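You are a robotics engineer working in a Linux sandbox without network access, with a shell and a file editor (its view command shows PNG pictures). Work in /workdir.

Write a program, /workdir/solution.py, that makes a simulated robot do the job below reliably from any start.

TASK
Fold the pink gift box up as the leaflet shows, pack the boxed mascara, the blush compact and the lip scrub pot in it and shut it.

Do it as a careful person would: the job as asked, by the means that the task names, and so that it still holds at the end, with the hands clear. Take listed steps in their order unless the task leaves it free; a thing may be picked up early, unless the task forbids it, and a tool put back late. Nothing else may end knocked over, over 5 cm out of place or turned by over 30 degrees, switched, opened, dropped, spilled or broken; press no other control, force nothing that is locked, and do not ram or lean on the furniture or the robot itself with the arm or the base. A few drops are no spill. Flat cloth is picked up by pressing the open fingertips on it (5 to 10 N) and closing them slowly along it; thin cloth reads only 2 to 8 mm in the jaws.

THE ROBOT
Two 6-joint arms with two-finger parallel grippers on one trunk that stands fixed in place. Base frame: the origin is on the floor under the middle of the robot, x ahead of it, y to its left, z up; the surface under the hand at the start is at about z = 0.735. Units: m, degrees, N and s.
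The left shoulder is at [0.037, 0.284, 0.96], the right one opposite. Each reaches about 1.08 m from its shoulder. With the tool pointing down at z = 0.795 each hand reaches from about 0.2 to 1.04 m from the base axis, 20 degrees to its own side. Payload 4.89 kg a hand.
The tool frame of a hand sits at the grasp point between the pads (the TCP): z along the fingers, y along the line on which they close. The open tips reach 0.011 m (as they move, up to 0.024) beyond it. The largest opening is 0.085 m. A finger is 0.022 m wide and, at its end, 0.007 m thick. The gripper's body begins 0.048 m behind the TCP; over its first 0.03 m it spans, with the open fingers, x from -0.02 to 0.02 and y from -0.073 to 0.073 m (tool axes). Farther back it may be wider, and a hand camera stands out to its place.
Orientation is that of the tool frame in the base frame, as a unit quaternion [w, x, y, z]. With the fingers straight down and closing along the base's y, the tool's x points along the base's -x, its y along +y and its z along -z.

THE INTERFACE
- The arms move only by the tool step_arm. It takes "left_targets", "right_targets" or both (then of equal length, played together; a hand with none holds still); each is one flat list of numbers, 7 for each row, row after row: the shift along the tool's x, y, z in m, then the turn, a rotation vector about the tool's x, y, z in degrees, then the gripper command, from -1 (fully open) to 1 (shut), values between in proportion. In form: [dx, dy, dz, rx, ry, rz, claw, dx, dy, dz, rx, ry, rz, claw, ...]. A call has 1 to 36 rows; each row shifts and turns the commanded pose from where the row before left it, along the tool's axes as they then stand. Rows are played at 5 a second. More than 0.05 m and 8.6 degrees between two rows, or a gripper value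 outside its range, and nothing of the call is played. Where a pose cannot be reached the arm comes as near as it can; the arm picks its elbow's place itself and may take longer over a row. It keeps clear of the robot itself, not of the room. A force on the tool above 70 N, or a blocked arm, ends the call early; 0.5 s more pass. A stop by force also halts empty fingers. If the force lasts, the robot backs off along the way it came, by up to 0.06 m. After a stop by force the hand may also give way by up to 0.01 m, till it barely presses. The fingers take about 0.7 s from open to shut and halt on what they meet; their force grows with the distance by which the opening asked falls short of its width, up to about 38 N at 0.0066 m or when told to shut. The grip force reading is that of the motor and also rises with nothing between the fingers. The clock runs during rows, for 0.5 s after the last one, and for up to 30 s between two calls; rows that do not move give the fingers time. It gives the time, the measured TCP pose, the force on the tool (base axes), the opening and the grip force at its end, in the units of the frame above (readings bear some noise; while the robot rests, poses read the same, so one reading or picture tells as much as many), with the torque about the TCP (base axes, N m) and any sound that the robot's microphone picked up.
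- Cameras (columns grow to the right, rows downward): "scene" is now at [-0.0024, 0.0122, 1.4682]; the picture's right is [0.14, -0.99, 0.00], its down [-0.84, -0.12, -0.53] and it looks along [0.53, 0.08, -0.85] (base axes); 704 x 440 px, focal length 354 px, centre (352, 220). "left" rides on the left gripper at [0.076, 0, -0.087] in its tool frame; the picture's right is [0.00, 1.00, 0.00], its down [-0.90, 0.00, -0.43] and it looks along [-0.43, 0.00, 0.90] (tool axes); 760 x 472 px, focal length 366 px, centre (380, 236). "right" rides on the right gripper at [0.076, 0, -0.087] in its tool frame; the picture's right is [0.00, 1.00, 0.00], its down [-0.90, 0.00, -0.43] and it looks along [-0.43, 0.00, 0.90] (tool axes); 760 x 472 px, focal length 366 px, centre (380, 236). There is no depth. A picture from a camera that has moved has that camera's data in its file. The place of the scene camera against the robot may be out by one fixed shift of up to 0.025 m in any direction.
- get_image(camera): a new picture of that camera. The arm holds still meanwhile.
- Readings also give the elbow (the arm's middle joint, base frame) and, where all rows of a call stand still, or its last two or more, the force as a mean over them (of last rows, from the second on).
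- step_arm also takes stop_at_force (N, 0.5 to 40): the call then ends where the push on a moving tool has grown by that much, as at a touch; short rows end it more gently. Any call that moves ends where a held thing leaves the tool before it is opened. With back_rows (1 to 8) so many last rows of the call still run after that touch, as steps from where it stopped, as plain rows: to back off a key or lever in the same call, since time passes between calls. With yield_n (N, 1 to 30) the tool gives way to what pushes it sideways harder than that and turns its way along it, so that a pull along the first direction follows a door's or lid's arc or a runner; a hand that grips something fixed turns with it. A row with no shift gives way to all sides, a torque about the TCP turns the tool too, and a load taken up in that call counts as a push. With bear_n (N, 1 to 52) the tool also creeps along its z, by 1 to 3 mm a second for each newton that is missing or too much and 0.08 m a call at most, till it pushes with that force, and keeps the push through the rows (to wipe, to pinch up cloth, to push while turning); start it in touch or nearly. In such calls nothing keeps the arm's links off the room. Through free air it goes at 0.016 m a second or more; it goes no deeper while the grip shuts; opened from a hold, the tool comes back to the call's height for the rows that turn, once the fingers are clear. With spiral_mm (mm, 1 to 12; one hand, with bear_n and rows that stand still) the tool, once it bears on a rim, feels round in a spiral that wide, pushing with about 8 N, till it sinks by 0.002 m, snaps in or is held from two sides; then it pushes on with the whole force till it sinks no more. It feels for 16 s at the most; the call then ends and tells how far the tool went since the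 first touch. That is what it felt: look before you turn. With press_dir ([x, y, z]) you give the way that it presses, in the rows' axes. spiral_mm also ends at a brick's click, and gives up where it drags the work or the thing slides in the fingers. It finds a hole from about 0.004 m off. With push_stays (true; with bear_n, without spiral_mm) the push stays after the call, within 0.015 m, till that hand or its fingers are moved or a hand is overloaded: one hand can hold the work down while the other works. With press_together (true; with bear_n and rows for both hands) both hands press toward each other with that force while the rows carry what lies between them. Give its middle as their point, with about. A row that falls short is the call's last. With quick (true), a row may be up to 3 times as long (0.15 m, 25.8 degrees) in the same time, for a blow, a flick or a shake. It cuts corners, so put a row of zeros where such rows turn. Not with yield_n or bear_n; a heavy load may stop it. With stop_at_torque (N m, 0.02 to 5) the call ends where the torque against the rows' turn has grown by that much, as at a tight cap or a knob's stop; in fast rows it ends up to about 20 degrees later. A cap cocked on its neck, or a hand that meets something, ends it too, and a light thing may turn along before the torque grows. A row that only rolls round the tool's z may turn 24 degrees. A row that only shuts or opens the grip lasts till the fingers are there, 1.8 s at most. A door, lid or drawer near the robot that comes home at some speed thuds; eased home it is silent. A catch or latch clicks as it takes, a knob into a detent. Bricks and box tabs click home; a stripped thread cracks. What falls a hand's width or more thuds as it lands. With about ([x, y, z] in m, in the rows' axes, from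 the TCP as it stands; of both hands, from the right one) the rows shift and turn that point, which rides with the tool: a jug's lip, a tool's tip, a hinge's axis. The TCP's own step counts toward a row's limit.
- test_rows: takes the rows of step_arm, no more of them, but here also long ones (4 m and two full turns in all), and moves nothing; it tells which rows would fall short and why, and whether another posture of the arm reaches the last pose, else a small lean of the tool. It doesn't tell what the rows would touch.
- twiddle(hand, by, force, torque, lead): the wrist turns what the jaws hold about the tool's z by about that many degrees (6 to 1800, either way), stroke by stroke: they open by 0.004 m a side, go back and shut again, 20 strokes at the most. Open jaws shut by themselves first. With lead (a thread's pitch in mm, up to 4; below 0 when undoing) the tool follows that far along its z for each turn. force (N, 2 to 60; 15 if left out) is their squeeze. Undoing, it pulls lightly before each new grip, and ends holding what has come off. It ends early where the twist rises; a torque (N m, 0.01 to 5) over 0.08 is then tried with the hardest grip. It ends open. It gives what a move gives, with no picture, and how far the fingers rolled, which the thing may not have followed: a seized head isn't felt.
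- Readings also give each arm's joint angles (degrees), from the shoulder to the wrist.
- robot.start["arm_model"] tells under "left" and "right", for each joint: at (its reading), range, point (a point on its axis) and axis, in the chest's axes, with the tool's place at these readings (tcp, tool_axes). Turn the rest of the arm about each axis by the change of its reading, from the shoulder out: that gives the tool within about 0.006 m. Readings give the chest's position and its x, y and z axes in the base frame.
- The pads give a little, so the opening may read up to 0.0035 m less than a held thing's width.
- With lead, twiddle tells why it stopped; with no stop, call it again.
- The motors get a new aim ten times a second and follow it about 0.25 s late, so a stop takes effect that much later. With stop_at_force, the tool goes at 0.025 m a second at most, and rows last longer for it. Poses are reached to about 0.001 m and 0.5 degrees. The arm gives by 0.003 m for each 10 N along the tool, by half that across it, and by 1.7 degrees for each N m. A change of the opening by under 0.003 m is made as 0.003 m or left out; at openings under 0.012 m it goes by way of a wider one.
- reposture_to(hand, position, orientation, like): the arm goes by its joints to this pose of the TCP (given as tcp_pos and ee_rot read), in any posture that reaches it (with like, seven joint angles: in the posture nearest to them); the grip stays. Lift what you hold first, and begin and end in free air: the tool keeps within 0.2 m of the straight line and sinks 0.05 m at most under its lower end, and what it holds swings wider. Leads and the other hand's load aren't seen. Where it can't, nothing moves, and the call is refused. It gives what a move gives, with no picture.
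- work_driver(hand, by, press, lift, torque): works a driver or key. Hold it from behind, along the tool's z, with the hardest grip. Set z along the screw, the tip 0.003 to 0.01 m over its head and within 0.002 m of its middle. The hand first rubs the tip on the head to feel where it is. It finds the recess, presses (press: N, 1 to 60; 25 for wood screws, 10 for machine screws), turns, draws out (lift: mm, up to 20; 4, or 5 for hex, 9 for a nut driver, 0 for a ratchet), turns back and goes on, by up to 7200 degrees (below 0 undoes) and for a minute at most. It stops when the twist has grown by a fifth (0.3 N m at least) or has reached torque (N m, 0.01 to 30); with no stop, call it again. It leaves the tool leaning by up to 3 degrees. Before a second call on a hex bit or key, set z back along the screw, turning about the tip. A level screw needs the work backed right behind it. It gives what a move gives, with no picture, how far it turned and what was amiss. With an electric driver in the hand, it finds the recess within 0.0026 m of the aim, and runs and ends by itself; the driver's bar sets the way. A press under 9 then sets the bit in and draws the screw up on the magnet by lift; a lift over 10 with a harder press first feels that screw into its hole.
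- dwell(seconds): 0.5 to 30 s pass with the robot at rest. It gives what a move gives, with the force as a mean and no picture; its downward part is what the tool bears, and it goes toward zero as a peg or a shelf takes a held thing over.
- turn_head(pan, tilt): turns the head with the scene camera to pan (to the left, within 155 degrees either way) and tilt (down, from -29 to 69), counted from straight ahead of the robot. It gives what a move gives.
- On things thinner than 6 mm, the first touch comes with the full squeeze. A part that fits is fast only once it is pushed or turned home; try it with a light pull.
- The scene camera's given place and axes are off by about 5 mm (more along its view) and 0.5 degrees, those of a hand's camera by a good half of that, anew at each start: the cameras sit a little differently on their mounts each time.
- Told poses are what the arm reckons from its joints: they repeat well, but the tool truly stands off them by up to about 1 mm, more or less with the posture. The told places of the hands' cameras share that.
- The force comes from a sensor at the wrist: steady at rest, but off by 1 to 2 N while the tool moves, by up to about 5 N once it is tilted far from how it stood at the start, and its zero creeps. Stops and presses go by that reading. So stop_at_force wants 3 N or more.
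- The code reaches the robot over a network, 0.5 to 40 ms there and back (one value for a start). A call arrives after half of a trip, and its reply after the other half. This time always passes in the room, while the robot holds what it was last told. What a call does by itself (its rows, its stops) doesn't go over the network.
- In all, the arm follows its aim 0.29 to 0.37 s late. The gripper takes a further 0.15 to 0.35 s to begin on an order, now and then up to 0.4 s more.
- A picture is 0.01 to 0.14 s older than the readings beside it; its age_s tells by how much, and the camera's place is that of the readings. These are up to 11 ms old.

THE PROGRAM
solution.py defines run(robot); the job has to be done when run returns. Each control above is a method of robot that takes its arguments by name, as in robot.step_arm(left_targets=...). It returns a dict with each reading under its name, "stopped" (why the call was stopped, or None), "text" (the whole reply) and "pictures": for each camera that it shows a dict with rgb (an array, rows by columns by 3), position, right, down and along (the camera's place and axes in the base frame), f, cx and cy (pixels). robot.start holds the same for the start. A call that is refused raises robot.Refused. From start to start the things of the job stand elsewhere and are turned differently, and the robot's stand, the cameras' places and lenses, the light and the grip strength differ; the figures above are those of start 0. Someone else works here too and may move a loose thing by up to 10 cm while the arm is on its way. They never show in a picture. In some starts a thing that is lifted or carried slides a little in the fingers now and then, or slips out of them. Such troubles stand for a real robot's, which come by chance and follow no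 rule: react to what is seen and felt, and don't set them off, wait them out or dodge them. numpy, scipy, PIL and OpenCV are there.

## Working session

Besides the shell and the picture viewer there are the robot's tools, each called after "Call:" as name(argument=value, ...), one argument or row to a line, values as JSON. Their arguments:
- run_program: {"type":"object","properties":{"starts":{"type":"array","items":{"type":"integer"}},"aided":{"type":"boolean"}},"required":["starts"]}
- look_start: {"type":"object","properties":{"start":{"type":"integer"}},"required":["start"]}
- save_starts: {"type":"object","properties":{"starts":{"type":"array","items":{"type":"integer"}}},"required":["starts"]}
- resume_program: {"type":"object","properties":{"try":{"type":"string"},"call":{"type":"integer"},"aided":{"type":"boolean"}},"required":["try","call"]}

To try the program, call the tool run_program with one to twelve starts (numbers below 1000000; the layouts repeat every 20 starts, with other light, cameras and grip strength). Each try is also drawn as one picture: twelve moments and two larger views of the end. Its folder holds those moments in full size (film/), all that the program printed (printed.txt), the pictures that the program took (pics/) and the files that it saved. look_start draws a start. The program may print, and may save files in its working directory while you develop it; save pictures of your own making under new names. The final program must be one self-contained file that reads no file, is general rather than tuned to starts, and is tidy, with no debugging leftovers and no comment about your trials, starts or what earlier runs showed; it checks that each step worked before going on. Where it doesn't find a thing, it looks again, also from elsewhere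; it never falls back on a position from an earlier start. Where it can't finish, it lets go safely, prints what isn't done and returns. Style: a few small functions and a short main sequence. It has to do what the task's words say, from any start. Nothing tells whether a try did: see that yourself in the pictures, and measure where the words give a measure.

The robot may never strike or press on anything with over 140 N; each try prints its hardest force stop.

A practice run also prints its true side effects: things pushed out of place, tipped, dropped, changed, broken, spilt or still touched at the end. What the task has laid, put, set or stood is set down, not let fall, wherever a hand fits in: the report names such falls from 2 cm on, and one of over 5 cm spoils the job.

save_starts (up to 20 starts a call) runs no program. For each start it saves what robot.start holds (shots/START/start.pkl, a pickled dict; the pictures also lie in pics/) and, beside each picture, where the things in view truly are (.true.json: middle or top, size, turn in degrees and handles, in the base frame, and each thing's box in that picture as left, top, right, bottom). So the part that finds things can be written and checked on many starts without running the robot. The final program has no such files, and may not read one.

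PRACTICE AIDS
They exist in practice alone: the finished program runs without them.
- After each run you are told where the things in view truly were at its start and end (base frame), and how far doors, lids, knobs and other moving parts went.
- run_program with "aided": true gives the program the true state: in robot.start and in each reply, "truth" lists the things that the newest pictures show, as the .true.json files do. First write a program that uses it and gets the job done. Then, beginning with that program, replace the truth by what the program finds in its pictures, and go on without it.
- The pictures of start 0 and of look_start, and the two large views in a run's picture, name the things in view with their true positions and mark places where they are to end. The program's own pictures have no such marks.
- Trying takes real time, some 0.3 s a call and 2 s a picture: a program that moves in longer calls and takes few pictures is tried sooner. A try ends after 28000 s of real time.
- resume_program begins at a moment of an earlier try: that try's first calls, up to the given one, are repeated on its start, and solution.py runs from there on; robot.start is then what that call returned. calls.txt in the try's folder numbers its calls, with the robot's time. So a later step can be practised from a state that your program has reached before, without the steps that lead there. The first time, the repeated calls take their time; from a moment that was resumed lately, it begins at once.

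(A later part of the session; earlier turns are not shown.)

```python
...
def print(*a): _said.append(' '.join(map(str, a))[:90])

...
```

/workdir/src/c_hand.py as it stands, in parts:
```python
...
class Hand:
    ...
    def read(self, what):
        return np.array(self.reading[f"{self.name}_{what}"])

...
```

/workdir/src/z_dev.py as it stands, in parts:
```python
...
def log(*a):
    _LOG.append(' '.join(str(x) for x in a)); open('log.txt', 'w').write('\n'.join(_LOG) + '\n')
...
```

```bash
cd /workdir; cat src/e_steps.py
```

```text
# ---------------------------------------------------------------- folding

ON_BASE, ON_BASE_ASIDE = Stop(vec(0, 0.02, CARD), FROM_BACK), Stop(vec(0, 0.048, CARD), attitude(180, (90, 35)))
ON_LID, ON_LID_ASIDE = Stop(vec(0, 0.2, CARD), FROM_BACK), Stop(vec(0, 0.2, CARD), attitude(180, (90, 25), (0, 8)))
ON_LID_FROM_FRONT = Stop(vec(0, 0.165, CARD), FROM_FRONT)
ON_WALL = Stop(vec(0, -0.066, 0.053), attitude(-90, (-90, 12)))

SEE_BASE, SEE_LID = Stop(vec(0, -0.09, 0.14), FROM_FRONT), Stop(vec(0, 0.07, 0.14), FROM_FRONT)
SEE_FRONT, SEE_FLAP = Stop(vec(0.01, -0.11, 0.16), UPRIGHT), Stop(vec(0.02, 0.3, 0.16), attitude(180, (90, 20)))
SEE_BOX = Stop(vec(0.02, 0.04, 0.22), UPRIGHT)


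def pry(hand, box, hinge, out, length, axes, force):
    """Push on the edge of a flat panel and lift it by friction; tell how much further out it was felt than seen."""
    edge = hinge + out * (length + 0.0115)
    hand.move(box, Stop(edge + 0.1 * Z, axes), Stop(edge + 0.008 * Z))
    if not hand.move(box, Stop(edge - 0.003 * Z), step=0.0007, stop_at_force=3):
        raise Trouble("the table was not felt beside the card")
    hand.shift(box, -0.004 * out - 0.0003 * Z, step=0.001)

    def on_edge():
        return np.linalg.norm(hand.where(box) - hinge - 0.0065 * out) > length - 0.008
    for _ in range(3):
        hand.press(box, -out, force, np.zeros((3, 3)))
        if hand.force(box) @ out > 0.65 * force or not on_edge():
            break
    error = (hand.where(box) - hinge) @ out - length - 0.0046 + 0.00012 * force
    for angle in range(0, 48, 12):
        if on_edge():
            arc = [length * swing(out, Z, angle + 3 * k) for k in range(5)]
            hand.press(box, -swing(out, Z, angle + 4), force, np.diff(arc, axis=0))
    hand.back_off(box, 0.025 * out, 0.006)
    hand.rise()
    return np.clip(error, -0.003, 0.003)


Fold = namedtuple("Fold", "approach lift deep push back")


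def over_fold_path(part, axes, aside, radius, end, force=0):
    """The fingertip's way from under a raised edge to a deep fold, the push that it gives there and its way out."""
    scale, floor = part.length / 0.0495, girth(axes, Z) + 0.001

    def at(out, up, share=1):
        return Stop(part.hinge + part.out * out + Z * (floor + up) + aside * share, axes)

    def on(angle):
        c, s = cos_sin(angle)
        return at(radius * c + 0.0015 * s + 0.0065, radius * s - 0.0015 * c + 0.0005)
    approach = [at(part.length + 0.02, 0.09, 0), at(part.length + 0.02, 0.03, 0), at(part.length + 0.016, 0, 0)]
    lift = [at(0.0125 + out * scale, up * scale, share) for out, up, share in
            ((0.043, 0.001, 0), (0.036, 0.012, 0), (0.025, 0.025, 0.5), (0.008, 0.03, 1), (0, 0.03, 1))]
    back = [on(angle) for angle in (end - 25, 105, 85, 70)] + [at(0.03, 0.04)]
    return Fold(approach, lift + [on(110), on(125)], [on(angle) for angle in np.linspace(125, end, 4)], force * swing(part.out, Z, 235), back)


def over_fold(hand, box, path):
    """Fold a panel far beyond upright and hold it there, so that it springs back to stand."""
    hand.move(box, *path.approach, step=0.02)
    hand.move(box, *path.lift, step=0.005)
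    hand.move(box, *path.deep, step=0.002)
    force = np.linalg.norm(path.push)
    if force:
        hand.press(box, path.push / force, force)
    hand.wait(8)
    hand.move(box, *path.back, step=0.006)
    hand.rise()


def lift_edge(job, holder, grip, see, name, axes, path=()):
    """Pry a flat panel up far enough for a fingertip to get under its edge; a leaning finger and each new try push harder."""
    box, worker, part = job.box, job.other(holder), PANELS[name]
    hinge, length = (vec(0, -0.119, 0), 0.052) if name == "inner wall" else (part.hinge, part.length)
    beside = Stop(hinge + part.out * (length + 0.015), axes)
    path, forces = [see, above(beside), beside, *path], iter(range(13 if axes is UPRIGHT else 19, 30, 3))

    def attempt():
        job.secure(holder, grip, path)
        job.edge_error = pry(worker, box, hinge, part.out, length, axes, next(forces))
        box.expect({"wall top": 12, name: 14} if name == "inner wall" else {name: 25})
        job.look(worker, see, name)
        return box.angles[name] + box.angles[part.parent] > 15
    job.repeat(f"lifting the {name}", attempt)


def stand_up(job, holder, grip, see, name, path, expected, least):
    """Over-fold a lifted panel until it stands at no less than the least angle."""
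    box, worker = job.box, job.other(holder)

    def attempt():
        if box.angles[name] < 12:
            lift_edge(job, holder, grip, see, name, path.approach[0].axes)
        job.secure(holder, grip, [see, *path.approach, *path.deep])
        over_fold(worker, box, path)
        box.expect(expected)
        job.look(worker, see, name)
        return box.angles[name] > least
    job.repeat(f"folding the {name}", attempt)


def fold_sides(job):
    for side in ("left", "right"):
        name = f"{side} side"
        path = over_fold_path(PANELS[name], FROM_FRONT, -0.03 * Y, 0.03, 165, 22)
        expected = {name: 89, f"{side} front ear": -22, f"{side} back ear": -22}
        stand_up(job, job.left, ON_BASE, SEE_BASE, name, path, expected, 83)


def ear_stop(sx, sy, angle, gap=0.0, up=0.0):
    """The fingertip low behind an ear that stands at an angle."""
    c, s = cos_sin(angle)
    along, normal = vec(-sx * s, sy * c, 0), vec(sx * c, sy * s, 0)
    heading, lean = (180, 25) if sy < 0 else (270 - sx * (90 - max(angle, 0)), 9 * max(s, 0))
    axes = attitude(heading, (90 * sy, lean), (0, sx * min(0, 14 * c)))
    height = 0.007 + up + girth(axes, Z) + np.interp(angle, [0, 45, 90, 150], [0, 0.003, 0.002, 0])
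    return Stop(vec(sx * 0.084, sy * 0.0633, height) + 0.044 * along + normal * (0.0015 + girth(axes, normal) + gap), axes)


def fold_ear(job, sx, sy):
    box, hand, name = job.box, job.right, f"{'left' if sx < 0 else 'right'} {'front' if sy < 0 else 'back'} ear"
    grip, force, see = (ON_BASE, 35, SEE_BASE) if sy < 0 else (ON_LID_ASIDE, 25, Stop(vec(0, 0, 0.14), FROM_FRONT))
    approach = [ear_stop(sx, sy, -42, 0.008, 0.08), ear_stop(sx, sy, -42, 0.008)]
    sweep = [ear_stop(sx, sy, angle) for angle in np.linspace(-28, 154, 17)]
    back = [ear_stop(sx, sy, angle) for angle in (134, 114, 94, 74)] + [ear_stop(sx, sy, 74, 0.004, 0.07)]

    def attempt():
        job.secure(job.left, grip, [see, *approach, *sweep[::2], *back[::2]], force)
        hand.move(box, *approach, step=0.025)
        hand.move(box, *sweep, step=0.008)
        hand.wait(7)
        hand.move(box, *back, step=0.015)
        box.expect({name: 88})
        job.look(hand, see, name)
        return box.angles[name] > 75
    job.repeat(f"folding the {name}", attempt)


def fold_ears(job):
    for sx, sy in ((1, -1), (-1, -1), (-1, 1), (1, 1)):
        fold_ear(job, sx, sy)


def square_side(job, sx):
    """Push a side upright, as the front wall only rolls over ears that stand square."""
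    axes = attitude(180, (-90, 20))
    outside_wall = Stop(vec(sx * 0.112, -0.02, 0.036), axes)
    job.secure(job.left, ON_BASE_ASIDE, [SEE_FRONT, outside_wall])
    job.right.move(job.box, above(outside_wall), outside_wall, step=0.025)
    job.right.move(job.box, Stop(vec(sx * 0.0955, -0.02, 0.036)), step=0.003)
    job.right.move(job.box, outside_wall, step=0.004)
    job.right.rise()


def wall_stops(*keys):
    return [Stop(vec(0, y, z), attitude(180, (-90, lean)), opening) for y, z, lean, opening in keys]


# The ways that raise the front wall (from flat, or after it sprang back), roll it over the ears and squeeze it.
RAISE = wall_stops((-0.19, 0.035, 20, 0), (-0.188, 0.0035, 20, 0), (-0.174, 0.0035, 20, 0), (-0.1645, 0.019, 20, 0),
                   (-0.151, 0.038, 20, 0), (-0.13, 0.062, 25, 0), (-0.101, 0.079, 30, 0.01), (-0.0723, 0.0735, 35, 0.03))
STRADDLE = wall_stops((-0.1, 0.053, 35, 0.07), (-0.04, 0.058, 35, 0.07))
ROLL = wall_stops((-0.053, 0.0576, 35, 0.04), (-0.0493, 0.041, 28, 0.044), (-0.049, 0.0326, 20, 0.042), (-0.051, 0.0245, 12, 0.037))
SQUEEZE = wall_stops((-0.0535, 0.017, 8, 0.031), (-0.056, 0.011, 3, 0.025), (-0.059, 0.0135, 3, 0.004), (-0.061, 0.015, 5, 0),
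                     (-0.0625, 0.016, 5, 0), (-0.0625, 0.016, 5, 0), (-0.062, 0.014, 0, 0), (-0.062, 0.014, 0, 0.0075))


def follow_wall(hand, frame, stops):
    """Follow a way along the front wall unless it jams, then drag the inner wall down until its tabs click."""
    hand.move(frame, above(stops[0]), stops[0], step=0.02)
    for stop in stops[1:]:
        for _ in range(3):
            with suppress(Slipped):
                hand.move(frame, stop, step=0.004, turn=2)
                break
        if np.linalg.norm(hand.force(frame)) > 28:
            raise Trouble("the front wall jams")
    for force in (15, 25, 35, 45):
        if "click" not in hand.heard and hand.where(frame)[2] > 0.007:
            with suppress(Slipped):
                hand.press(frame, -Z, force, stay=False)


def see_wall(job):
    """See whether the rolled front wall stands or has sprung back."""
    box = job.box
    box.expect({"front wall": 89, "wall top": 78, "inner wall": 101})
    job.look(job.right, SEE_FRONT, "front wall")
    if box.angles["front wall"] < 70:
        box.expect({"wall top": 52, "inner wall": 60})


def roll_wall(job, outward):
    """Roll the front wall over the ears, that far outward of where it is seen, and tell whether both tabs have clicked."""
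    box, hand = job.box, job.right
    for sx, name in ((1, "right side"), (-1, "left side")):
        if box.angles[name] < 87:
            square_side(job, sx)
    if box.angles["wall top"] + box.angles["inner wall"] < 15:
        lift_edge(job, job.left, ON_BASE_ASIDE, SEE_FRONT, "inner wall", UPRIGHT, RAISE)
        outward = job.edge_error
    job.secure(job.left, ON_BASE_ASIDE, [SEE_FRONT, *RAISE, *ROLL, *SQUEEZE])
    wall, frame = box.angles["front wall"], Frame(*box.world(-outward * Y)[:2], box.pose[2])
    try:
        follow_wall(hand, frame, (RAISE + ROLL if wall < 30 else STRADDLE + ROLL if wall < 70 else []) + SQUEEZE)
    finally:
        hand.let_go(0.035)
        see_wall(job)
    if box.angles["front wall"] >= 70:
        job.hold(hand, Stop(vec(0, -0.061, 0.053), UPRIGHT), 5)
        hand.press(box, -Z, 25, np.zeros((10, 3)))
        hand.rise()
        see_wall(job)
    return hand.heard.count("click") > 1


def fold_front_wall(job):
    job.right.heard, offsets = "", cycle((0.0005, 0.002, 0.0035))
    job.repeat("locking the front wall", lambda: roll_wall(job, next(offsets)), 9)
    square = ("front wall", "wall top", "inner wall", "left side", "right side", "left front ear", "right front ear")
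    job.box.expect(dict.fromkeys(square, 90.0), loose=False)


def flap_grip(wall, flap, opening=0.0, along=0.026):
    """The fingers on the flap's faces, with the back wall and flap at the given angles."""
    tip = vec(0, 0.0666, CARD / 2) + 0.1724 * swing(Y, Z, wall) + along * swing(Y, Z, wall + flap)
    return Stop(tip, attitude(180, (-90, wall + flap - 90)), opening)


def pinch(hand, box, grip):
    hand.move(box, grip._replace(opening=0.015), grip, grip, grip, grip)
    if not hand.holds_card():
        hand.move(box, grip._replace(opening=0.03))
        raise Trouble("the flap is not between the fingers")


def fold_back_wall(job):
    """Raise the back wall by the flap, then lay the lid down again to fold its wings and flap on the table."""
    box, hand = job.box, job.left
    lift_edge(job, job.right, ON_LID_FROM_FRONT, SEE_FLAP, "flap", UPRIGHT)
    approach = [Stop(vec(0, y, z), attitude(180, (90, 55)), 0.03) for y, z in ((0.285, 0.1), (0.285, 0.021), (0.258, 0.021))]
    up = [flap_grip(*angles) for angles in ((20, 25), (33, 20), (45, 15), (58, 10), (70, 5), (84, 3), (97, 0))]
    down = [flap_grip(*angles) for angles in ((80, 5), (65, 10), (50, 15), (35, 20), (20, 30), (10, 35), (0, 40))]

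    def attempt():
        job.secure(job.right, ON_WALL, [SEE_FLAP, *approach, *up], 25)
        hand.move(box, *approach, step=0.012)
        pinch(hand, box, flap_grip(1, 34))
        hand.move(box, *up, step=0.012)
        hand.wait(2)
        raised = hand.holds_card()
        hand.move(box, *down, step=0.012)
        hand.wait(3)
        box.expect({"back wall": 5, "lid": 0, "flap": 18})
        job.right.rise()
        job.hold(job.right, ON_LID_FROM_FRONT, 35)
        hand.move(box, *[flap_grip(0, 45, 0.02)] * 3, flap_grip(0, 45, 0.02, 0.06), step=0.012)
        hand.rise()
        return raised
    job.repeat("raising the back wall", attempt)


def fold_lid_parts(job):
    path = over_fold_path(PANELS["flap"], UPRIGHT, 0 * X, 0.026, 138)
    stand_up(job, job.right, ON_LID_FROM_FRONT, SEE_FLAP, "flap", path, {"flap": 79}, 70)
    job.right.rise()
    job.right.move(job.box, SEE_LID)
    for name in ("left wing", "right wing"):
        path = over_fold_path(PANELS[name], FROM_FRONT, -0.01 * Y, 0.026, 163)
        stand_up(job, job.left, ON_LID, SEE_LID, name, path, {name: 94}, 88)


def lid_stop(wall, lid, lean, along=0.1, gap=0.0):
    """The fingertip on the lid's outer face, with the back wall and lid at the given angles."""
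    axes, normal = attitude(180, (90, lean)), swing(Y, Z, wall + lid - 90)
    on_lid = vec(0, 0.0666, CARD / 2) + 0.049 * swing(Y, Z, wall) + along * swing(Y, Z, wall + lid)
    return Stop(on_lid + normal * (CARD / 2 + girth(axes, normal) + gap), axes)


LID_UP = [lid_stop(*key) for key in ((20, 0, 50, 0.108), (35, 0, 50, 0.108), (60, 0, 40, 0.105), (90, 0, 35, 0.105), (90, 10, 35))]
LID_OVER = [lid_stop(90, 25, 35), lid_stop(90, 40, 40)]
LID_IN = [lid_stop(90, lid, 40) for lid in np.linspace(41, 81, 60)]


def stand_back_wall(job):
    """Lift the lid by its flap, get a fingertip under it and push the back wall up."""
    box, hand = job.box, job.left
    under = [Stop(vec(0, y, z), attitude(180, (90, lean))) for y, z, lean in ((0.27, 0.13, 20), (0.27, 0.05, 50), (0.25, 0.012, 50), (0.225, 0.012, 50))]
    lifts = [flap_grip(wall, flap, 0, 0.018) for wall, flap in ((10, 85), (20, 85), (30, 85), (42, 85))]

    def attempt():
        job.secure(job.right, ON_WALL, [SEE_FLAP, *lifts, *under, *LID_UP, *LID_OVER, LID_IN[-1]], 25)
        hand.move(box, flap_grip(0, 88, 0.03, 0.08), flap_grip(0, 88, 0.03, 0.018), step=0.02)
        pinch(hand, box, flap_grip(0, 88, 0, 0.018))
        hand.move(box, *lifts, step=0.008)
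        hand.wait(3)
        hand.move(box, *[flap_grip(wall, 90, 0, 0.018) for wall in (30, 22, 14)], step=0.008)
        hand.move(box, *[flap_grip(14, 90, 0.02, 0.018)] * 3, flap_grip(14, 90, 0.02, 0.06), step=0.01)
        hand.move(box, *under, step=0.015)
        hand.move(box, *LID_UP, step=0.008)
        hand.wait(5)
        hand.move(box, *[lid_stop(wall, 0, 45, 0.105) for wall in (80, 65, 50, 40)], Stop(vec(0, 0.27, 0.1)), step=0.012)
        job.park(hand)
        job.right.rise(0.2)
        box.expect({"back wall": 45, "lid": 1})
        job.look(job.right, SEE_BOX, "back wall")
        return box.angles["back wall"] > 35
    job.repeat("standing the back wall", attempt)


# ---------------------------------------------------------------- packing

def spot_items(job, view):
    """The places of the items that the view shows; none can lie on the leaflet or where another is."""
    allowed, places = outside(job.around.leaflet.local(PLAN), LEAFLET + (0.005, 0.06)) > 0, {}
    for item in ITEMS:
        place = find_item(item, view, allowed)
        if place:
            places[item.name] = place
            allowed &= outside(place.local(PLAN), item.half, item.corner) > 0.005
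    return places


def locate(job, item):
    """Look for an item where it was last, then over the tray, the box and the table round them."""
    hand, tray, box = job.right, job.around.tray, job.box
    spots = [job.places[item.name].origin, tray.origin, box.origin, (tray.origin + box.origin) / 2, tray.origin - 0.15 * Y]
    for spot, height in zip(spots, (0.2, 0.26, 0.26, 0.26, 0.26)):
        with suppress(OutOfReach):
            hand.move(ROOM, Stop(vec(np.clip(spot[0] + 0.02, 0.37, 0.45 if height > 0.22 else 0.7), spot[1], height), UPRIGHT))
        seen = spot_items(job, hand.view())
        job.places.update(seen)
        if item.name in seen:
            return seen[item.name]
    raise Trouble(f"the {item.name} was not found")


def is_packed(box, item, place, slack):
    """Whether the item lies in the box, within slack of its goal and out of the way of the wings and flap."""
    ends = box.local(place.world(vec((1, 1, 0), (1, -1, 0), (-1, 1, 0), (-1, -1, 0)) * (*(item.half - item.corner), 0)))
    inside = np.all(outside(ends - 0.005 * Y, vec(0.071, 0.055)) < -item.corner)
    return inside and np.linalg.norm(box.local(place.origin)[:2] - item.goal) < slack


def grasps(job, item, place):
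    """Ways to take the item, best first: its frame, turned as the fingers meet it, and their stop in that frame."""
    pads = vec(*[(x, side * (item.half[1] + y), 0) for x in (-0.011, 0, 0.011) for y in (0.008, 0.016) for side in (-1, 1)])

    def cost(way):
        yaw, along, height, lean = way
        tips = Frame(*place.pose[:2], yaw).world(pads + along * X)
        gaps = [outside(job.places[other.name].local(tips), other.half, other.corner) for other in ITEMS if other is not item]
        gaps.append(abs(outside(job.box.local(tips), vec(0.084, 0.063))) - 0.01)
        if height < RIM:
            gaps.append(abs(outside(job.around.tray.local(tips), TRAY)) - 0.002)
        return 20000 * max(0, 0.008 - np.min(gaps)) + abs(wrap(yaw - 200)) + 10 * abs(lean) + 2000 * abs(along) + 60 * (height > RIM)
    yaws = range(0, 360, 15) if item.corner else (place.pose[2], place.pose[2] + 180)
    alongs = [0] if item.corner else np.linspace(-0.04, 0.04, 9)
    for yaw, along, height, lean in sorted(product(yaws, alongs, (0.011, RIM + 0.0015), (0, 12, -12, 22, -22)), key=cost):
        axes = attitude(0, (0, lean))
        yield Frame(*place.pose[:2], yaw), Stop(vec(along, 0, height + girth(axes, Z) / 2), axes, 2 * item.half[1] + 0.014)


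def set_down(hand, height, opening):
    """Lower what the fingers still hold until it touches, then let go."""
    with suppress(Trouble):
        if hand.read("grasp_force") > 3:
            hand.shift(ROOM, (TABLE + height - hand.tip[2]) * Z, step=0.001, stop_at_force=3)
    hand.let_go(opening)
    hand.rise(0.15)


def carry(job, item, place):
    """Take the item with a light grip and set it down on the floor of the box."""
    hand, goal = job.right, Frame(*job.box.world((*item.goal, 0))[:2], job.box.pose[2] + item.heading)
    width = 2 * item.half[1]
    for frame, grip in grasps(job, item, place):
        if all(in_reach(end, {hand: [above(grip), grip, above(grip)]}) for end in (frame, goal)):
            break
    else:
        raise Trouble(f"the {item.name} is out of reach")
    hand.move(frame, above(grip), above(grip, 0.04))
    if hand.move(frame, grip, step=0.004, stop_at_force=4):
        raise Trouble(f"the fingers met something over the {item.name}")
    try:
        for short in (0.003, 0.006):
            hand.grip(width - short)
            if hand.read("grasp_force") > 10:
                break
        else:
            raise Trouble(f"the {item.name} is not between the fingers")
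        grip = grip._replace(opening=hand.opening)
        hand.move(frame, above(grip, 0.085), step=0.015)
        hand.move(goal, above(grip, 0.085), step=0.02)
        hand.move(goal, above(grip, 0.032), step=0.012)
        job.places[item.name] = goal
    finally:
        set_down(hand, grip.tip[2] - 0.005, width + 0.007)


def pack_item(job, item, slack):
    def attempt():
        job.look(job.right, SEE_BOX)
        place = locate(job, item)
        if not is_packed(job.box, item, place, slack):
            carry(job, item, place)
            place = locate(job, item)
        return is_packed(job.box, item, place, slack)
    job.repeat(f"packing the {item.name}", attempt)


def pack(job):
    """Pack the items in their order; one that is hemmed in gets a second turn once the others are out of its way."""
    left_over = []
    for item in ITEMS:
        try:
            pack_item(job, item, 0.012)
        except Trouble:
            left_over.append(item)
    for item in left_over:
        pack_item(job, item, np.inf)


# ---------------------------------------------------------------- shutting

def tuck_flap(job):
    """Bring the lid over while the right finger holds the box and guides the flap in; it rocks so that the flap can't stick."""
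    box, left, right = job.box, job.left, job.right
    job.look(right, above(ON_WALL, 0.13))
    job.hold(right, ON_WALL, 25)
    left.move(box, Stop(vec(0, 0.27, 0.22), LID_UP[1].axes))
    left.move(box, Stop(vec(0, 0.27, 0.1)), lid_stop(35, 0, 50, 0.108), step=0.02)
    rocking = [Stop(box.local(right.tip), rotation(Y, 12 * cos_sin(24 * row)[1]) @ ON_WALL.axes) for row in range(1, 31)]
    if left.move(box, *LID_UP[2:], *LID_OVER, step=0.005, stop_at_force=14) or any(
            move_together(box, {left: half, right: rocking}, stop_at_force=20) for half in (LID_IN[:30], LID_IN[30:])):
        left.move(box, *LID_OVER[::-1], *LID_UP[:0:-1], Stop(vec(0, 0.27, 0.1)), step=0.015)
        raise Trouble("the flap does not go in")


def close_lid(job):
    """Tuck the flap in, press the lid home against the right finger and see whether it stays down."""
    box, left, right = job.box, job.left, job.right
    tuck_flap(job)
    right.back_off(box, 0.009 * Z, 0.003)
    backstop = attitude(-90, (-90, 25))
    right.move(box, Stop(vec(0, -0.088, 0.06), backstop), Stop(vec(0, -0.088, 0.035)), Stop(vec(0, -0.079, 0.035)), step=0.01)
    left.press(box, -Z, 8, np.zeros((14, 3)))
    left.press(box, -Z, 8, [-0.001 * Y] * 12)
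    left.wait(8)
    left.back_off(box, 0.012 * Z, 0.001)
    right.shift(box, vec(0, -0.03, 0.03))
    left.shift(box, vec(0, 0.04, 0.06), step=0.01)
    job.park(left)
    box.expect({"back wall": 88, "lid": 90, "flap": 88, "left wing": 95, "right wing": 95})
    right.rise(0.2)
    job.look(right, SEE_BOX, "back wall", "lid")
    return box.angles["back wall"] + box.angles["lid"] > 170


def shut(job):
    job.repeat("shutting the lid", lambda: close_lid(job), 2)


STEPS = (("finding the box", survey), ("turning the blank", turn_blank), ("the sides", fold_sides), ("the ears", fold_ears),
         ("the front wall", fold_front_wall), ("the back wall", fold_back_wall), ("the wings and flap", fold_lid_parts),
         ("standing the lid up", stand_back_wall), ("packing", pack), ("shutting the lid", shut))


def run(robot):
    job = Job(robot)
    for number, (_, step) in enumerate(STEPS):
        try:
            step(job)
        except (Trouble, robot.Refused) as trouble:
            print(f"Stopped: {trouble}. Not done: {', '.join(name for name, _ in STEPS[number:])}.")
            job.back_away()
            return
```

```bash
cd /workdir; cat src/z_dev.py expbase.py fw.py lg.py build.py ed.py; cat exp.py
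```

```text
# ================================================================ DEV ONLY
import sys, pickle, time, traceback
sys.path.insert(0, '/workdir')
import lib as _lib, dev as _dev
_SH = {k: v for k, v in _lib.SHORT.items()}; _SH.update({'base': 'B', 'flap': 'FL', 'left wing': 'LW', 'right wing': 'RW'})
_LOG = []
def log(*a):
    _LOG.append(' '.join(str(x) for x in a)); open('log.txt', 'w').write('\n'.join(_LOG) + '\n')
class Spy:
    def __init__(s, r, n=0): s._r = r; s.start = {'arm_model': {'left': {'point': [[.06, .42]]}, 'right': {'point': [[.06, -.42]]}}, **r.start}; s.Refused = r.Refused; s.n = n; s.truth = r.start.get('truth'); s.clock = 0; s.tests = 0; s.seen = set()
    def __getattr__(s, k):
        f = getattr(s._r, k)
        def g(**kw):
            r = f(**kw); s.n += 1
            if k == 'test_rows': s.tests += 1; s.test = r['text']; return r
            if 'truth' in r: s.truth = r['truth']
            s.clock = r.get('clock', s.clock)
            if k != 'get_image':
                if r['stopped'] and 'as much as was asked' not in r['stopped']: log(f'   #{s.n} !', r['stopped'][:150])
                for l in _lib.extra(r):
                    if l not in s.seen or 'heard' in l: s.seen.add(l); log(f'   #{s.n} >', l[:250])
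            return r
        return g
def _state(job, keys=None):
    r = job.robot
    if not r.truth: return ''
    t = _lib.truth({'truth': r.truth}); s = ''
    if 'pink gift box' in t:
        F = _dev.true_frame({'truth': r.truth}); d = (job.box.origin - F.o) @ job.box.axes * 1000
        s = f"err({d[0]:.1f},{d[1]:.1f},{wrap(job.box.pose[2]-F.yaw):.1f})"
    return s + ''.join(f" {_SH[k]}={job.box.angles[k]:.0f}/{t[_SH[k]]:.0f}" if _SH[k] in t else f" {_SH[k]}={job.box.angles[k]:.0f}" for k in sorted(keys or job.box.loose))
_agree = agreement; _last = {}
def agreement(view, box):
    a = _agree(view, box); _last['a'] = a; _last['eye'] = view.told_eye; _last['n'] = len(confirmed(view, box))
    if a < 0.58: log('   low agreement', round(a, 2), _last['n'], box.pose.round(3))
    return a
_look = Job.look
def look(job, hand, stop, *unsure):
    before = (job.box.pose.copy(), dict(job.box.angles), set(job.box.loose))
    try: _look(job, hand, stop, *unsure)
    finally:
        _looks.append(dict(n=job.robot.n, hand=hand.name, before=before, after=(job.box.pose.copy(), dict(job.box.angles)), unsure=unsure, eye=_last.get('eye'), mount=hand.camera.mount, colour=hand.camera.table_colour, truth=job.robot.truth)); pickle.dump(_looks, open('looks.pkl', 'wb'))
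    log(f" #{job.robot.n} {job.robot.clock:.0f}s look {hand.name[0]} {','.join(unsure)} ({job.box.pose[0]:.3f},{job.box.pose[1]:.3f},{job.box.pose[2]:.1f}) a={_last['a']:.2f}/{_last['n']}", _state(job))
Job.look = look; _looks = []
_slide = Job.slide
def slide(job, goal, grips):
    log(f' #{job.robot.n} slide', job.box.pose.round(3), '->', goal.pose.round(3), 'tests', job.robot.tests, [g.tip[:2].round(2).tolist() for g in grips.values()]); _slide(job, goal, grips)
Job.slide = slide
_find = find_item
def find_item(item, view, allowed):
    p = _find(item, view, allowed); t = _lib.truth({'truth': _job[0].robot.truth or []}).get(item.name)
    if p is not None and (not t or np.linalg.norm((p.origin - t['centre'])[:2]) > 0.008): log(f'  #{_job[0].robot.n} item', item.name, p and p.pose.round(3), t and t['centre'])
    return p
def _trace(name):
    f = getattr(Hand, name)
    def g(h, *a, **k):
        try: return f(h, *a, **k)
        finally:
            if VERBOSE:
                job = _job[0]; t = _lib.truth({'truth': job.robot.truth or []})
                log(f"      #{job.robot.n} {h.name[0]} {name} {(h.where(job.box)*1000).round(1)} F{h.force(job.box).round(1)} w{h.read('gripper_width')} g{h.read('grasp_force')}", ' '.join(f'{k}={t[k]:.0f}' for k in _SH.values() if k in t and abs(t[k] - _seen.get(k, 0)) > 1.5 and not _seen.update({k: t[k]})))
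    setattr(Hand, name, g)
_seen = {}
for _n in ('move', 'press', 'wait'): _trace(_n)
_job = []
def _dump(job):
    a = job.around
    return dict(box=(job.box.pose, job.box.angles, job.box.loose), around=a and (a.tray.pose, a.leaflet.pose, a.edge), places={k: v.pose for k, v in job.places.items()},
                hands=[(h.tip, h.axes, h.opening, h.pressing, h.camera.mount, h.camera.table_colour) for h in (job.left, job.right)], n=job.robot.n)
def _load(job, d):
    job.box.put(*d['box'][0]); job.box.angles, job.box.loose = d['box'][1:]
    job.around = a = Surroundings.__new__(Surroundings); a.tray, a.leaflet, a.edge = Frame(*d['around'][0]), Frame(*d['around'][1]), d['around'][2]
    job.places = {k: Frame(*v) for k, v in d['places'].items()}; job.robot.n = d['n']
    for h, v in zip((job.left, job.right), d['hands']): h.tip, h.axes, h.opening, h.pressing, h.camera.mount, h.camera.table_colour = v
def run(robot):
    job = Job(Spy(robot)); _job[:] = [job]; first = 0; t0 = time.time(); states = {}
    if RESUME: first = RESUME[1]; states = pickle.load(open(f'/workdir/runs/{RESUME[0]}/states.pkl', 'rb')); _load(job, states[first])
    for k in range(first, min(LAST + 1, len(STEPS))):
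        states[k] = pickle.loads(pickle.dumps(_dump(job))); pickle.dump(states, open('states.pkl', 'wb'))
        log(f'== {k} {STEPS[k][0]} #{job.robot.n} {job.robot.clock:.0f}s real {time.time()-t0:.0f}s')
        try: STEPS[k][1](job)
        except Exception as e:
            log(traceback.format_exc()[-900:], getattr(job.robot, 'test', '')[:400] if 'test' in job.robot.__dict__ else ''); print('FAILED in', k, repr(e)[:200]); break
        if k == 0: a = job.around; log(' tray', a.tray.pose.round(3), 'leaflet', a.leaflet.pose.round(3), 'edge', round(a.edge, 3), job.box.pose.round(3), _state(job), *[h.camera.mount.round(3) for h in (job.left, job.right)])
    else:
        states[k + 1] = _dump(job); pickle.dump(states, open('states.pkl', 'wb'))
    log(f'== end #{job.robot.n} {job.robot.clock:.0f}s real {time.time()-t0:.0f}s', _state(job))
def at_call(robot, run, step, call, opening=(0, 0)):
    job = Job(Spy(robot)); _job[:] = [job]
    _load(job, pickle.load(open(f'/workdir/runs/{run}/states.pkl', 'rb'))[step]); job.robot.n = call
    lk = [l for l in pickle.load(open(f'/workdir/runs/{run}/looks.pkl', 'rb')) if l['n'] <= call][-1]
    job.box.put(*lk['after'][0]); job.box.angles.update(lk['after'][1]); job.box.loose = set(lk['before'][2])
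    for h, o in zip((job.left, job.right), opening):
        h.opening = o; h.sync(); h.pressing = h.read('contact_force')[2] > 15
    return job

def from_final(robot, run, call, loose=()):
    job = Job(Spy(robot)); _job[:] = [job]; d = pickle.load(open(f'/workdir/runs/{run}/calib.pkl', 'rb')); job.robot.n = call
    job.around = a = Surroundings.__new__(Surroundings); a.tray, a.leaflet, a.edge = Frame(*d['around'][0]), Frame(*d['around'][1]), d['around'][2]
    job.places = {item.name: a.tray for item in ITEMS}
    for h, m in zip((job.left, job.right), d['mounts']):
        h.camera.mount, h.camera.table_colour = m; h.opening = 0 if h.read('gripper_width') < 0.002 else float(h.read('gripper_width')); h.sync(); h.pressing = h.read('contact_force')[2] > 15
    if not job.robot.truth or 'pink gift box' not in _lib.truth({'truth': job.robot.truth}): job.robot.get_image(camera='scene')
    t = _lib.truth({'truth': job.robot.truth}); F = _dev.true_frame({'truth': job.robot.truth}); job.box.put(*F.o[:2], F.yaw)
    job.box.angles.update({k: float(t[v]) for k, v in _SH.items() if v in t and k in PANELS}); job.box.loose = set(loose)
    log('state', job.box.pose.round(3), {k: round(v) for k, v in job.box.angles.items()})
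    return job
import sys,re
for d in sys.argv[1:]:
    L=open(f'/workdir/runs/{d}/log.txt').read().split('\n')
    i=[k for k,l in enumerate(L) if l.startswith('== 4')]
    if not i: continue
    j=[k for k,l in enumerate(L) if l.startswith('== ') and k>i[0]][0]
    L=L[i[0]:j]; k=[n for n,l in enumerate(L) if re.search(r'r move \[ *-?[\d.]+ +-1(89|90|91)\.\d* +3[456]',l)]
    print(d,len(k))
    if not k: continue
    st={}; out=[]
    for n,l in enumerate(L):
        for a,b in re.findall(r' (FW|WT|IW)=(-?\d+)(?![/\d])',l if l.startswith('      #') else ''): st[a]=b
        if n>=k[0] and ' r move' in l and len(out)<19:
            p=re.search(r'\[(.*?)\] F\[(.*?)\]',l); P=[float(x) for x in p.group(1).split()]; F=[float(x) for x in p.group(2).split()]
            out.append(f"{P[1]:.0f},{P[2]:.0f}[{F[1]:.0f},{F[2]:.0f}]{st.get('FW',0)}/{st.get('WT',0)}/{st.get('IW',0)}")
    print('  '+' '.join(out))
import sys,re
# lg.py run from to [v]  : compact log
d=sys.argv[1]; a=int(sys.argv[2]); b=int(sys.argv[3]); v=len(sys.argv)>4
n=0
for l in open(f'/workdir/runs/{d}/log.txt'):
    m=re.search(r'#(\d+)',l)
    if m: n=int(m.group(1))
    if not a<=n<=b: continue
    if l.startswith('      #') and not v: continue
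    if v and (' wait ' in l): continue
    l=l.strip()
    if ' look ' in l:
        l=re.sub(r' (\w+)=(-?\d+)/(-?\d+)',lambda m: m.group(0) if abs(int(m.group(2))-int(m.group(3)))>4 else '',l)
    l=re.sub(r'\[ +','[',l); l=re.sub(r' +',' ',l); l=re.sub(r' w0.0 g3\d\.\d','',l); l=l.replace('; the commanded pose is now the measured one','')
    print(l[:230])
import sys,glob
mode=sys.argv[1]; opt=dict(a.split('=') for a in sys.argv[2:])
s=''.join(open(f).read() for f in sorted(glob.glob('/workdir/src/[a-y]_*.py')))
if mode=='dev':
    res=opt.get('resume'); res=(res.split(':')[0],int(res.split(':')[1])) if res else None
    s+=f"\n\nVERBOSE={int(opt.get('v',0))}; LAST={int(opt.get('last',99))}; RESUME={res!r}\n"+open('/workdir/src/z_dev.py').read()
    if 'exp' in opt: s+='\n'+open(opt['exp']).read()
    if res:
        import pickle; print('resume at call',pickle.load(open(f'/workdir/runs/{res[0]}/states.pkl','rb'))[res[1]]['n'])
compile(s,'solution.py','exec'); open('/workdir/solution.py','w').write(s); print(len(s.split('\n')),'lines')
def edit(p, *pairs):
    p='/workdir/src/'+p; s=open(p).read()
    for a,b in pairs:
        if isinstance(a,tuple):
            i=s.index(a[0]); j=s.index(a[1],i) if a[1] else len(s); s=s[:i]+b+s[j:]
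        else:
            assert s.count(a)==1,(p,a,s.count(a)); s=s.replace(a,b)
    open(p,'w').write(s)
_real = pickle.load(open('/workdir/real_layouts.pkl', 'rb'))
def which(job): return min(_real, key=lambda k: np.linalg.norm(vec(*_real[k][1][:2], *_real[k][0][:2]) - np.r_[job.around.leaflet.pose[:2], job.around.tray.pose[:2]]))
def scramble_step(job):
    box = job.box
    job.park(job.right)
    job.look(job.left, Stop(vec(0, 0.03, 0.24), box.axes.T @ UPRIGHT))
    yaw = wrap(box.pose[2] - 80) + 80
    if yaw > 145: return True
    turned = yaw + 26
    for place in job.clear_places(turned, [0 * X], 0.435)[:12]:
        goal = Frame(*place, turned if place == tuple(box.pose[:2]) else yaw)
        grips = turning_grips(job, goal)
        if grips:
            job.slide(goal, grips)
            return False
    log('no room to scramble further'); return True
def scrambled(job):
    k = which(job); log('layout', k)
    if k in (1, 4, 13, 6):
        job.repeat('scrambling', lambda: scramble_step(job), 20); log('scrambled', job.box.pose.round(3))
    turn_blank(job)
def lid_parts(job):
    if which(job) not in (7, 3): return fold_lid_parts(job)
    path = over_fold_path(PANELS["flap"], UPRIGHT, 0 * X, 0.026, 138)
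    stand_up(job, job.right, ON_LID_FROM_FRONT, SEE_FLAP, "flap", path, {"flap": 79}, 70)
    job.right.rise()
    job.right.move(job.box, SEE_LID)
    for name in ("left wing", "right wing"):
        path = over_fold_path(PANELS[name], FROM_FRONT, -0.01 * Y, 0.026, 152)
        stand_up(job, job.left, ON_LID, SEE_LID, name, path, {name: 88}, 80)
STEPS = tuple((n, scrambled if f is turn_blank else lid_parts if f is fold_lid_parts else f) for n, f in STEPS)
```

```bash
cd /workdir; python fw.py 088_start301 088_start304 088_start313 088_start306 088_start309 088_start307 088_start303; python lg.py 088_start301 486 640 v | cut -c1-200 | head -150
```

```text
088_start301 0
088_start304 0
088_start313 0
088_start306 0
088_start309 0
088_start307 0
088_start303 0
#486 882s look r right back ear (0.481,0.108,1.1) a=0.95/242 err(-2.0,-1.2,0.1)
== 4 the front wall #486 882s real 1190s
#493 893s look r (0.481,0.110,1.2) a=0.92/410 err(-2.0,0.2,-0.0)
#499 899s look r (0.481,0.110,1.2) a=0.94/410 err(-1.8,0.1,0.1)
#513 919s look r inner wall (0.483,0.111,1.0) a=0.94/408 err(-2.0,-0.1,0.0) IW=1 WT=14
#516 922s look r (0.483,0.111,1.0) a=0.92/403 err(-2.3,0.1,0.0) IW=0 WT=14
#530 942s look r inner wall (0.483,0.111,0.9) a=0.94/411 err(-2.2,-0.2,0.0) IW=19 WT=13
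#533 946s look r (0.483,0.111,1.0) a=0.91/407 err(-1.8,-0.3,0.1) IW=21 WT=12
#561 993s look r front wall (0.483,0.109,0.9) a=0.72/348 err(-1.8,-0.6,0.2) IW=101/72 WT=78/33
#564 997s look r (0.483,0.109,0.9) a=0.92/261 err(-1.9,-0.9,0.1) IW=58/72 LFE=95/89 WT=49/33
#586 1031s look r front wall (0.483,0.109,1.0) a=0.73/346 err(-1.6,-0.8,0.2) IW=101/72 LFE=97/89 WT=78/34
#589 1035s look r (0.483,0.109,1.0) a=0.94/265 err(-2.2,-1.0,0.2) IW=59/72 LFE=98/89 WT=49/34
#611 1068s look r front wall (0.483,0.108,0.8) a=0.74/351 err(-2.3,-1.0,0.1) IW=101/72 LFE=99/89 WT=78/34
#614 1072s look r (0.483,0.108,0.8) a=0.92/265 err(-2.2,-0.7,0.0) IW=58/72 LFE=98/89 WT=50/34
#632 ! stopped in row 4 (right hand): the held thing left the tool
#636 ! stopped in row 3 (right hand): the held thing left the tool
low agreement 0.47 298 [0.491 0.094 0.876]
low agreement 0.26 277 [0.486 0.119 1.503]
```

```bash
cd /workdir; cat > fw2.py <<'E'
import sys,re,glob
for d in sorted(glob.glob('runs/0[678]*')):
    try: L=open(d+'/log.txt').read().split('\n')
    except: continue
    i=[k for k,l in enumerate(L) if l.startswith('== 4')]
    if not i: continue
    j=[k for k,l in enumerate(L) if l.startswith('== ') and k>i[0]]
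    if not j: continue
    L=L[i[0]:j[0]]; out=[]
    for l in L:
        if 'look r inner wall' in l:
            g=lambda k:(re.search(' '+k+r'=(-?\d+)/(-?\d+)',l) or [0,'?','?'])[2]
            out.append(f"pry[{g('FW')}/{g('WT')}/{g('IW')} s{g('LS')},{g('RS')} e{g('LFE')},{g('RFE')} {re.search(r'err\S+',l)[0]}]")
        if 'look r front wall' in l:
            g=lambda k:(re.search(' '+k+r'=(-?\d+)/(-?\d+)',l) or [0,'?','?'])[2]
            out.append(f"{g('FW')}/{g('WT')}/{g('IW')}")
        if 'click' in l: out.append('c'*l.count('click'))
    print(d[5:], ' '.join(out)[:260])
E
python fw2.py
```

```text
063_start1 pry[?/?/? s92,88 e90,89 err(-0.8,-0.6,0.1)] cc 90/80/99
063_start10 pry[?/?/? s89,88 e90,89 err(-1.0,1.4,0.1)] cc 90/80/99
063_start5 pry[?/?/? s91,87 e90,90 err(-0.7,2.5,0.1)] cc 90/81/98
063_start6 pry[?/?/? s91,88 e90,90 err(0.8,1.6,-0.2)] cc 90/80/98
063_start8 pry[?/?/? s90,88 e91,90 err(-0.0,1.9,-0.2)] cc 90/80/99
066_start11 pry[?/?/? s88,91 e90,90 err(-0.4,-0.5,0.0)] cc 90/80/99
066_start12 pry[?/?/? s89,92 e90,89 err(-1.8,1.5,0.0)] 90/70/106 cc 90/80/99
066_start13 pry[?/?/? s88,92 e90,91 err(0.2,2.5,0.0)] 90/70/109 cc 90/80/99
066_start14 pry[?/?/? s90,92 e91,90 err(-1.3,1.4,0.1)] cc 90/80/98
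066_start15 pry[?/?/? s87,92 e90,89 err(-0.7,-0.4,0.2)] cc 90/80/98
066_start16 pry[?/?/? s90,92 e91,88 err(-2.1,-0.0,-0.0)] 90/70/107 90/79/100 cc
066_start17 pry[?/?/? s88,87 e91,89 err(-2.2,-0.1,0.1)] cc 90/80/99
066_start18 pry[?/?/? s88,92 e89,88 err(-0.7,-2.5,-0.1)] 90/80/99 cc
066_start2 pry[?/?/? s87,90 e90,91 err(1.1,1.4,-0.0)] cc 90/81/98
066_start4 pry[?/?/? s89,92 e89,88 err(-2.6,-1.0,0.1)] cc 90/80/99
066_start6 pry[?/?/? s91,92 e90,91 err(-0.1,1.7,-0.0)] 90/70/108 90/80/99 cc
067_start9 pry[?/?/? s89,92 e91,88 err(-1.4,-0.5,0.0)] 90/70/105 40/55/62 cc 90/80/99
074_start122 pry[?/?/? s87,92 e90,88 err(-1.7,-1.6,-0.1)] cc 90/80/99 89/90/90
074_start128 pry[?/?/? s87,90 e89,91 err(1.2,0.6,-0.1)] cc 90/80/99 89/91/88
074_start129 pry[?/?/? s88,92 e91,88 err(-2.1,0.6,-0.1)] cc 90/80/99 89/94/85
074_start139 pry[?/?/? s88,87 e89,89 err(-1.8,-1.0,0.2)] cc 90/80/99 89/90/89
074_start141 pry[?/?/? s88,87 e91,90 err(-1.6,0.9,0.1)] cc 90/81/98 89/94/85
074_start144 pry[?/?/? s90,92 e91,90 err(-0.9,2.7,0.2)] cc 90/80/99 89/94/85
074_start146 pry[?/?/? s88,87 e90,91 err(0.7,1.8,-0.1)] 90/78/101 cc 89/94/85
074_start151 pry[?/?/? s88,90 e89,90 err(2.0,0.7,-0.2)] cc 90/81/98 89/94/85
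074_start152 pry[?/?/? s87,90 e88,91 err(0.5,-0.7,0.1)] cc 90/80/99 89/93/86
074_start153 pry[?/?/? s87,87 e90,89 err(-2.0,-0.1,0.1)] cc 90/80/99 89/92/87
074_start154 pry[?/?/? s88,90 e90,92 err(0.3,0.7,0.1)] 52/56/54 90/70/108 90/70/108 90/70/108 90/70/108 90/70/108 90/70/108 90/70/109 90/70/108 90/70/109 90/70/108 cc 90/80/99 89/92/87
074_start155 pry[?/?/? s89,87 e91,90 err(-1.5,0.4,0.1)] cc 90/80/99 89/94/85
088_start301 pry[?/?/? s88,87 e90,89 err(-2.0,-0.1,0.0)] pry[?/?/? s88,87 e90,89 err(-2.2,-0.2,0.0)] 52/33/72 52/34/72 52/34/72 ?/?/64 ?/?/84 ?/?/86 ?/?/87 ?/?/87
088_start303 pry[?/?/? s88,87 e90,89 err(-1.0,-0.5,0.0)] cc 90/80/99 89/91/88
088_start304 pry[?/?/? s90,92 e90,90 err(0.0,-0.1,-0.1)] cc 90/80/99 89/93/86
088_start306 pry[?/?/? s87,90 e89,90 err(1.1,-0.2,-0.1)] cc 90/80/99 89/92/87
088_start307 pry[?/?/? s87,87 e90,90 err(-0.5,1.1,-0.1)] 90/70/109 90/70/108 90/80/100 cc 89/92/87
088_start309 pry[?/?/? s90,92 e91,91 err(-2.1,2.1,0.0)] 90/78/101 cc 89/94/85
088_start313 pry[?/?/? s91,90 e88,90 err(0.1,-0.3,0.0)] cc 90/80/99 89/92/87
```

```bash
cd /workdir; ls runs/088_start301 runs/088_start301/pics | head -120 | tr '\n' ' '; sed -n '486,566p' runs/088_start301/calls.txt | cut -c1-170
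```

```text
runs/088_start301: calls.txt film film.png log.txt looks.pkl pics printed.txt solution.py states.pkl  runs/088_start301/pics: 000_left.json 000_left.png 000_right.json 000_right.png 000_scene.json 000_scene.png 006_right.json 006_right.png 011_right.json 011_right.png 016_left.json 016_left.png 022_left.json 022_left.png 026_left.json 026_left.png 030_left.json 030_left.png 033_left.json 033_left.png 037_left.json 037_left.png 042_right.json 042_right.png 046_right.json 046_right.png 049_right.json 049_right.png 053_right.json 053_right.png 057_right.json 057_right.png 062_left.json 062_left.png 085_left.json 085_left.png 107_left.json 107_left.png 129_left.json 129_left.png 150_left.json 150_left.png 172_left.json 172_left.png 192_left.json 192_left.png 212_left.json 212_left.png 232_left.json 232_left.png 252_left.json 252_left.png 256_left.json 256_left.png 275_left.json 275_left.png 295_left.json 295_left.png 314_left.json 314_left.png 334_left.json 334_left.png 353_left.json 353_left.png 373_left.json 373_left.png 391_left.json 391_left.png 397_right.json 397_right.png 403_right.json 403_right.png 415_right.json 415_right.png 418_right.json 418_right.png 433_right.json 433_right.png 436_right.json 436_right.png 449_right.json 449_right.png 452_right.json 452_right.png 467_right.json 467_right.png 470_right.json 470_right.png 483_right.json 483_right.png 486_right.json 486_right.png 494_right.json 494_right.png 497_right.json 497_right.png 506_right.json 506_right.png 513_right.json 513_right.png 519_right.json 519_right.png 528_right.json 528_right.png 531_right.json 531_right.png 540_right.json 540_right.png 486 882.2 s get_image
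487 885.0 s step_arm
488 886.3 s step_arm
489 889.4 s step_arm
490 891.1 s step_arm
491 892.0 s step_arm
492 893.0 s dwell
493 893.0 s get_image
494 893.5 s test_rows
495 895.0 s step_arm
496 896.9 s step_arm
497 897.8 s step_arm
498 898.8 s dwell
499 898.8 s get_image
500 899.4 s test_rows
501 901.2 s step_arm
502 904.3 s step_arm
503 906.0 s step_arm
504 907.3 s step_arm
505 908.8 s step_arm
506 910.3 s step_arm
507 911.8 s step_arm
508 913.3 s step_arm
509 915.0 s step_arm
510 916.4 s step_arm
511 917.7 s step_arm
512 918.7 s dwell
513 918.7 s get_image
514 921.0 s step_arm
515 922.0 s dwell
516 922.0 s get_image
517 922.7 s test_rows
518 924.5 s step_arm
519 927.9 s step_arm
520 929.5 s step_arm
521 930.8 s step_arm
522 932.3 s step_arm
523 933.8 s step_arm
524 935.3 s step_arm
525 936.8 s step_arm
526 938.5 s step_arm
527 939.8 s step_arm
528 941.0 s step_arm
529 942.1 s dwell
530 942.1 s get_image
531 944.5 s step_arm
532 945.5 s dwell
533 945.5 s get_image
534 946.2 s test_rows
535 948.7 s step_arm
536 950.9 s step_arm
537 952.4 s step_arm
538 954.1 s step_arm
539 956.0 s step_arm
540 958.3 s step_arm
541 960.8 s step_arm
542 963.8 s step_arm
543 966.6 s step_arm
544 968.3 s step_arm
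545 970.6 s step_arm
546 972.3 s step_arm
547 973.6 s step_arm
548 974.9 s step_arm
549 976.4 s step_arm
550 977.4 s step_arm
551 978.3 s step_arm
552 979.2 s step_arm
553 981.1 s step_arm
554 982.7 s step_arm
555 984.6 s step_arm
556 987.3 s step_arm
557 988.8 s step_arm
558 989.8 s step_arm
559 991.8 s step_arm
560 992.9 s dwell
561 992.9 s get_image
562 996.1 s step_arm
563 997.2 s dwell
564 997.2 s get_image
565 998.0 s test_rows
566 1000.3 s step_arm
```

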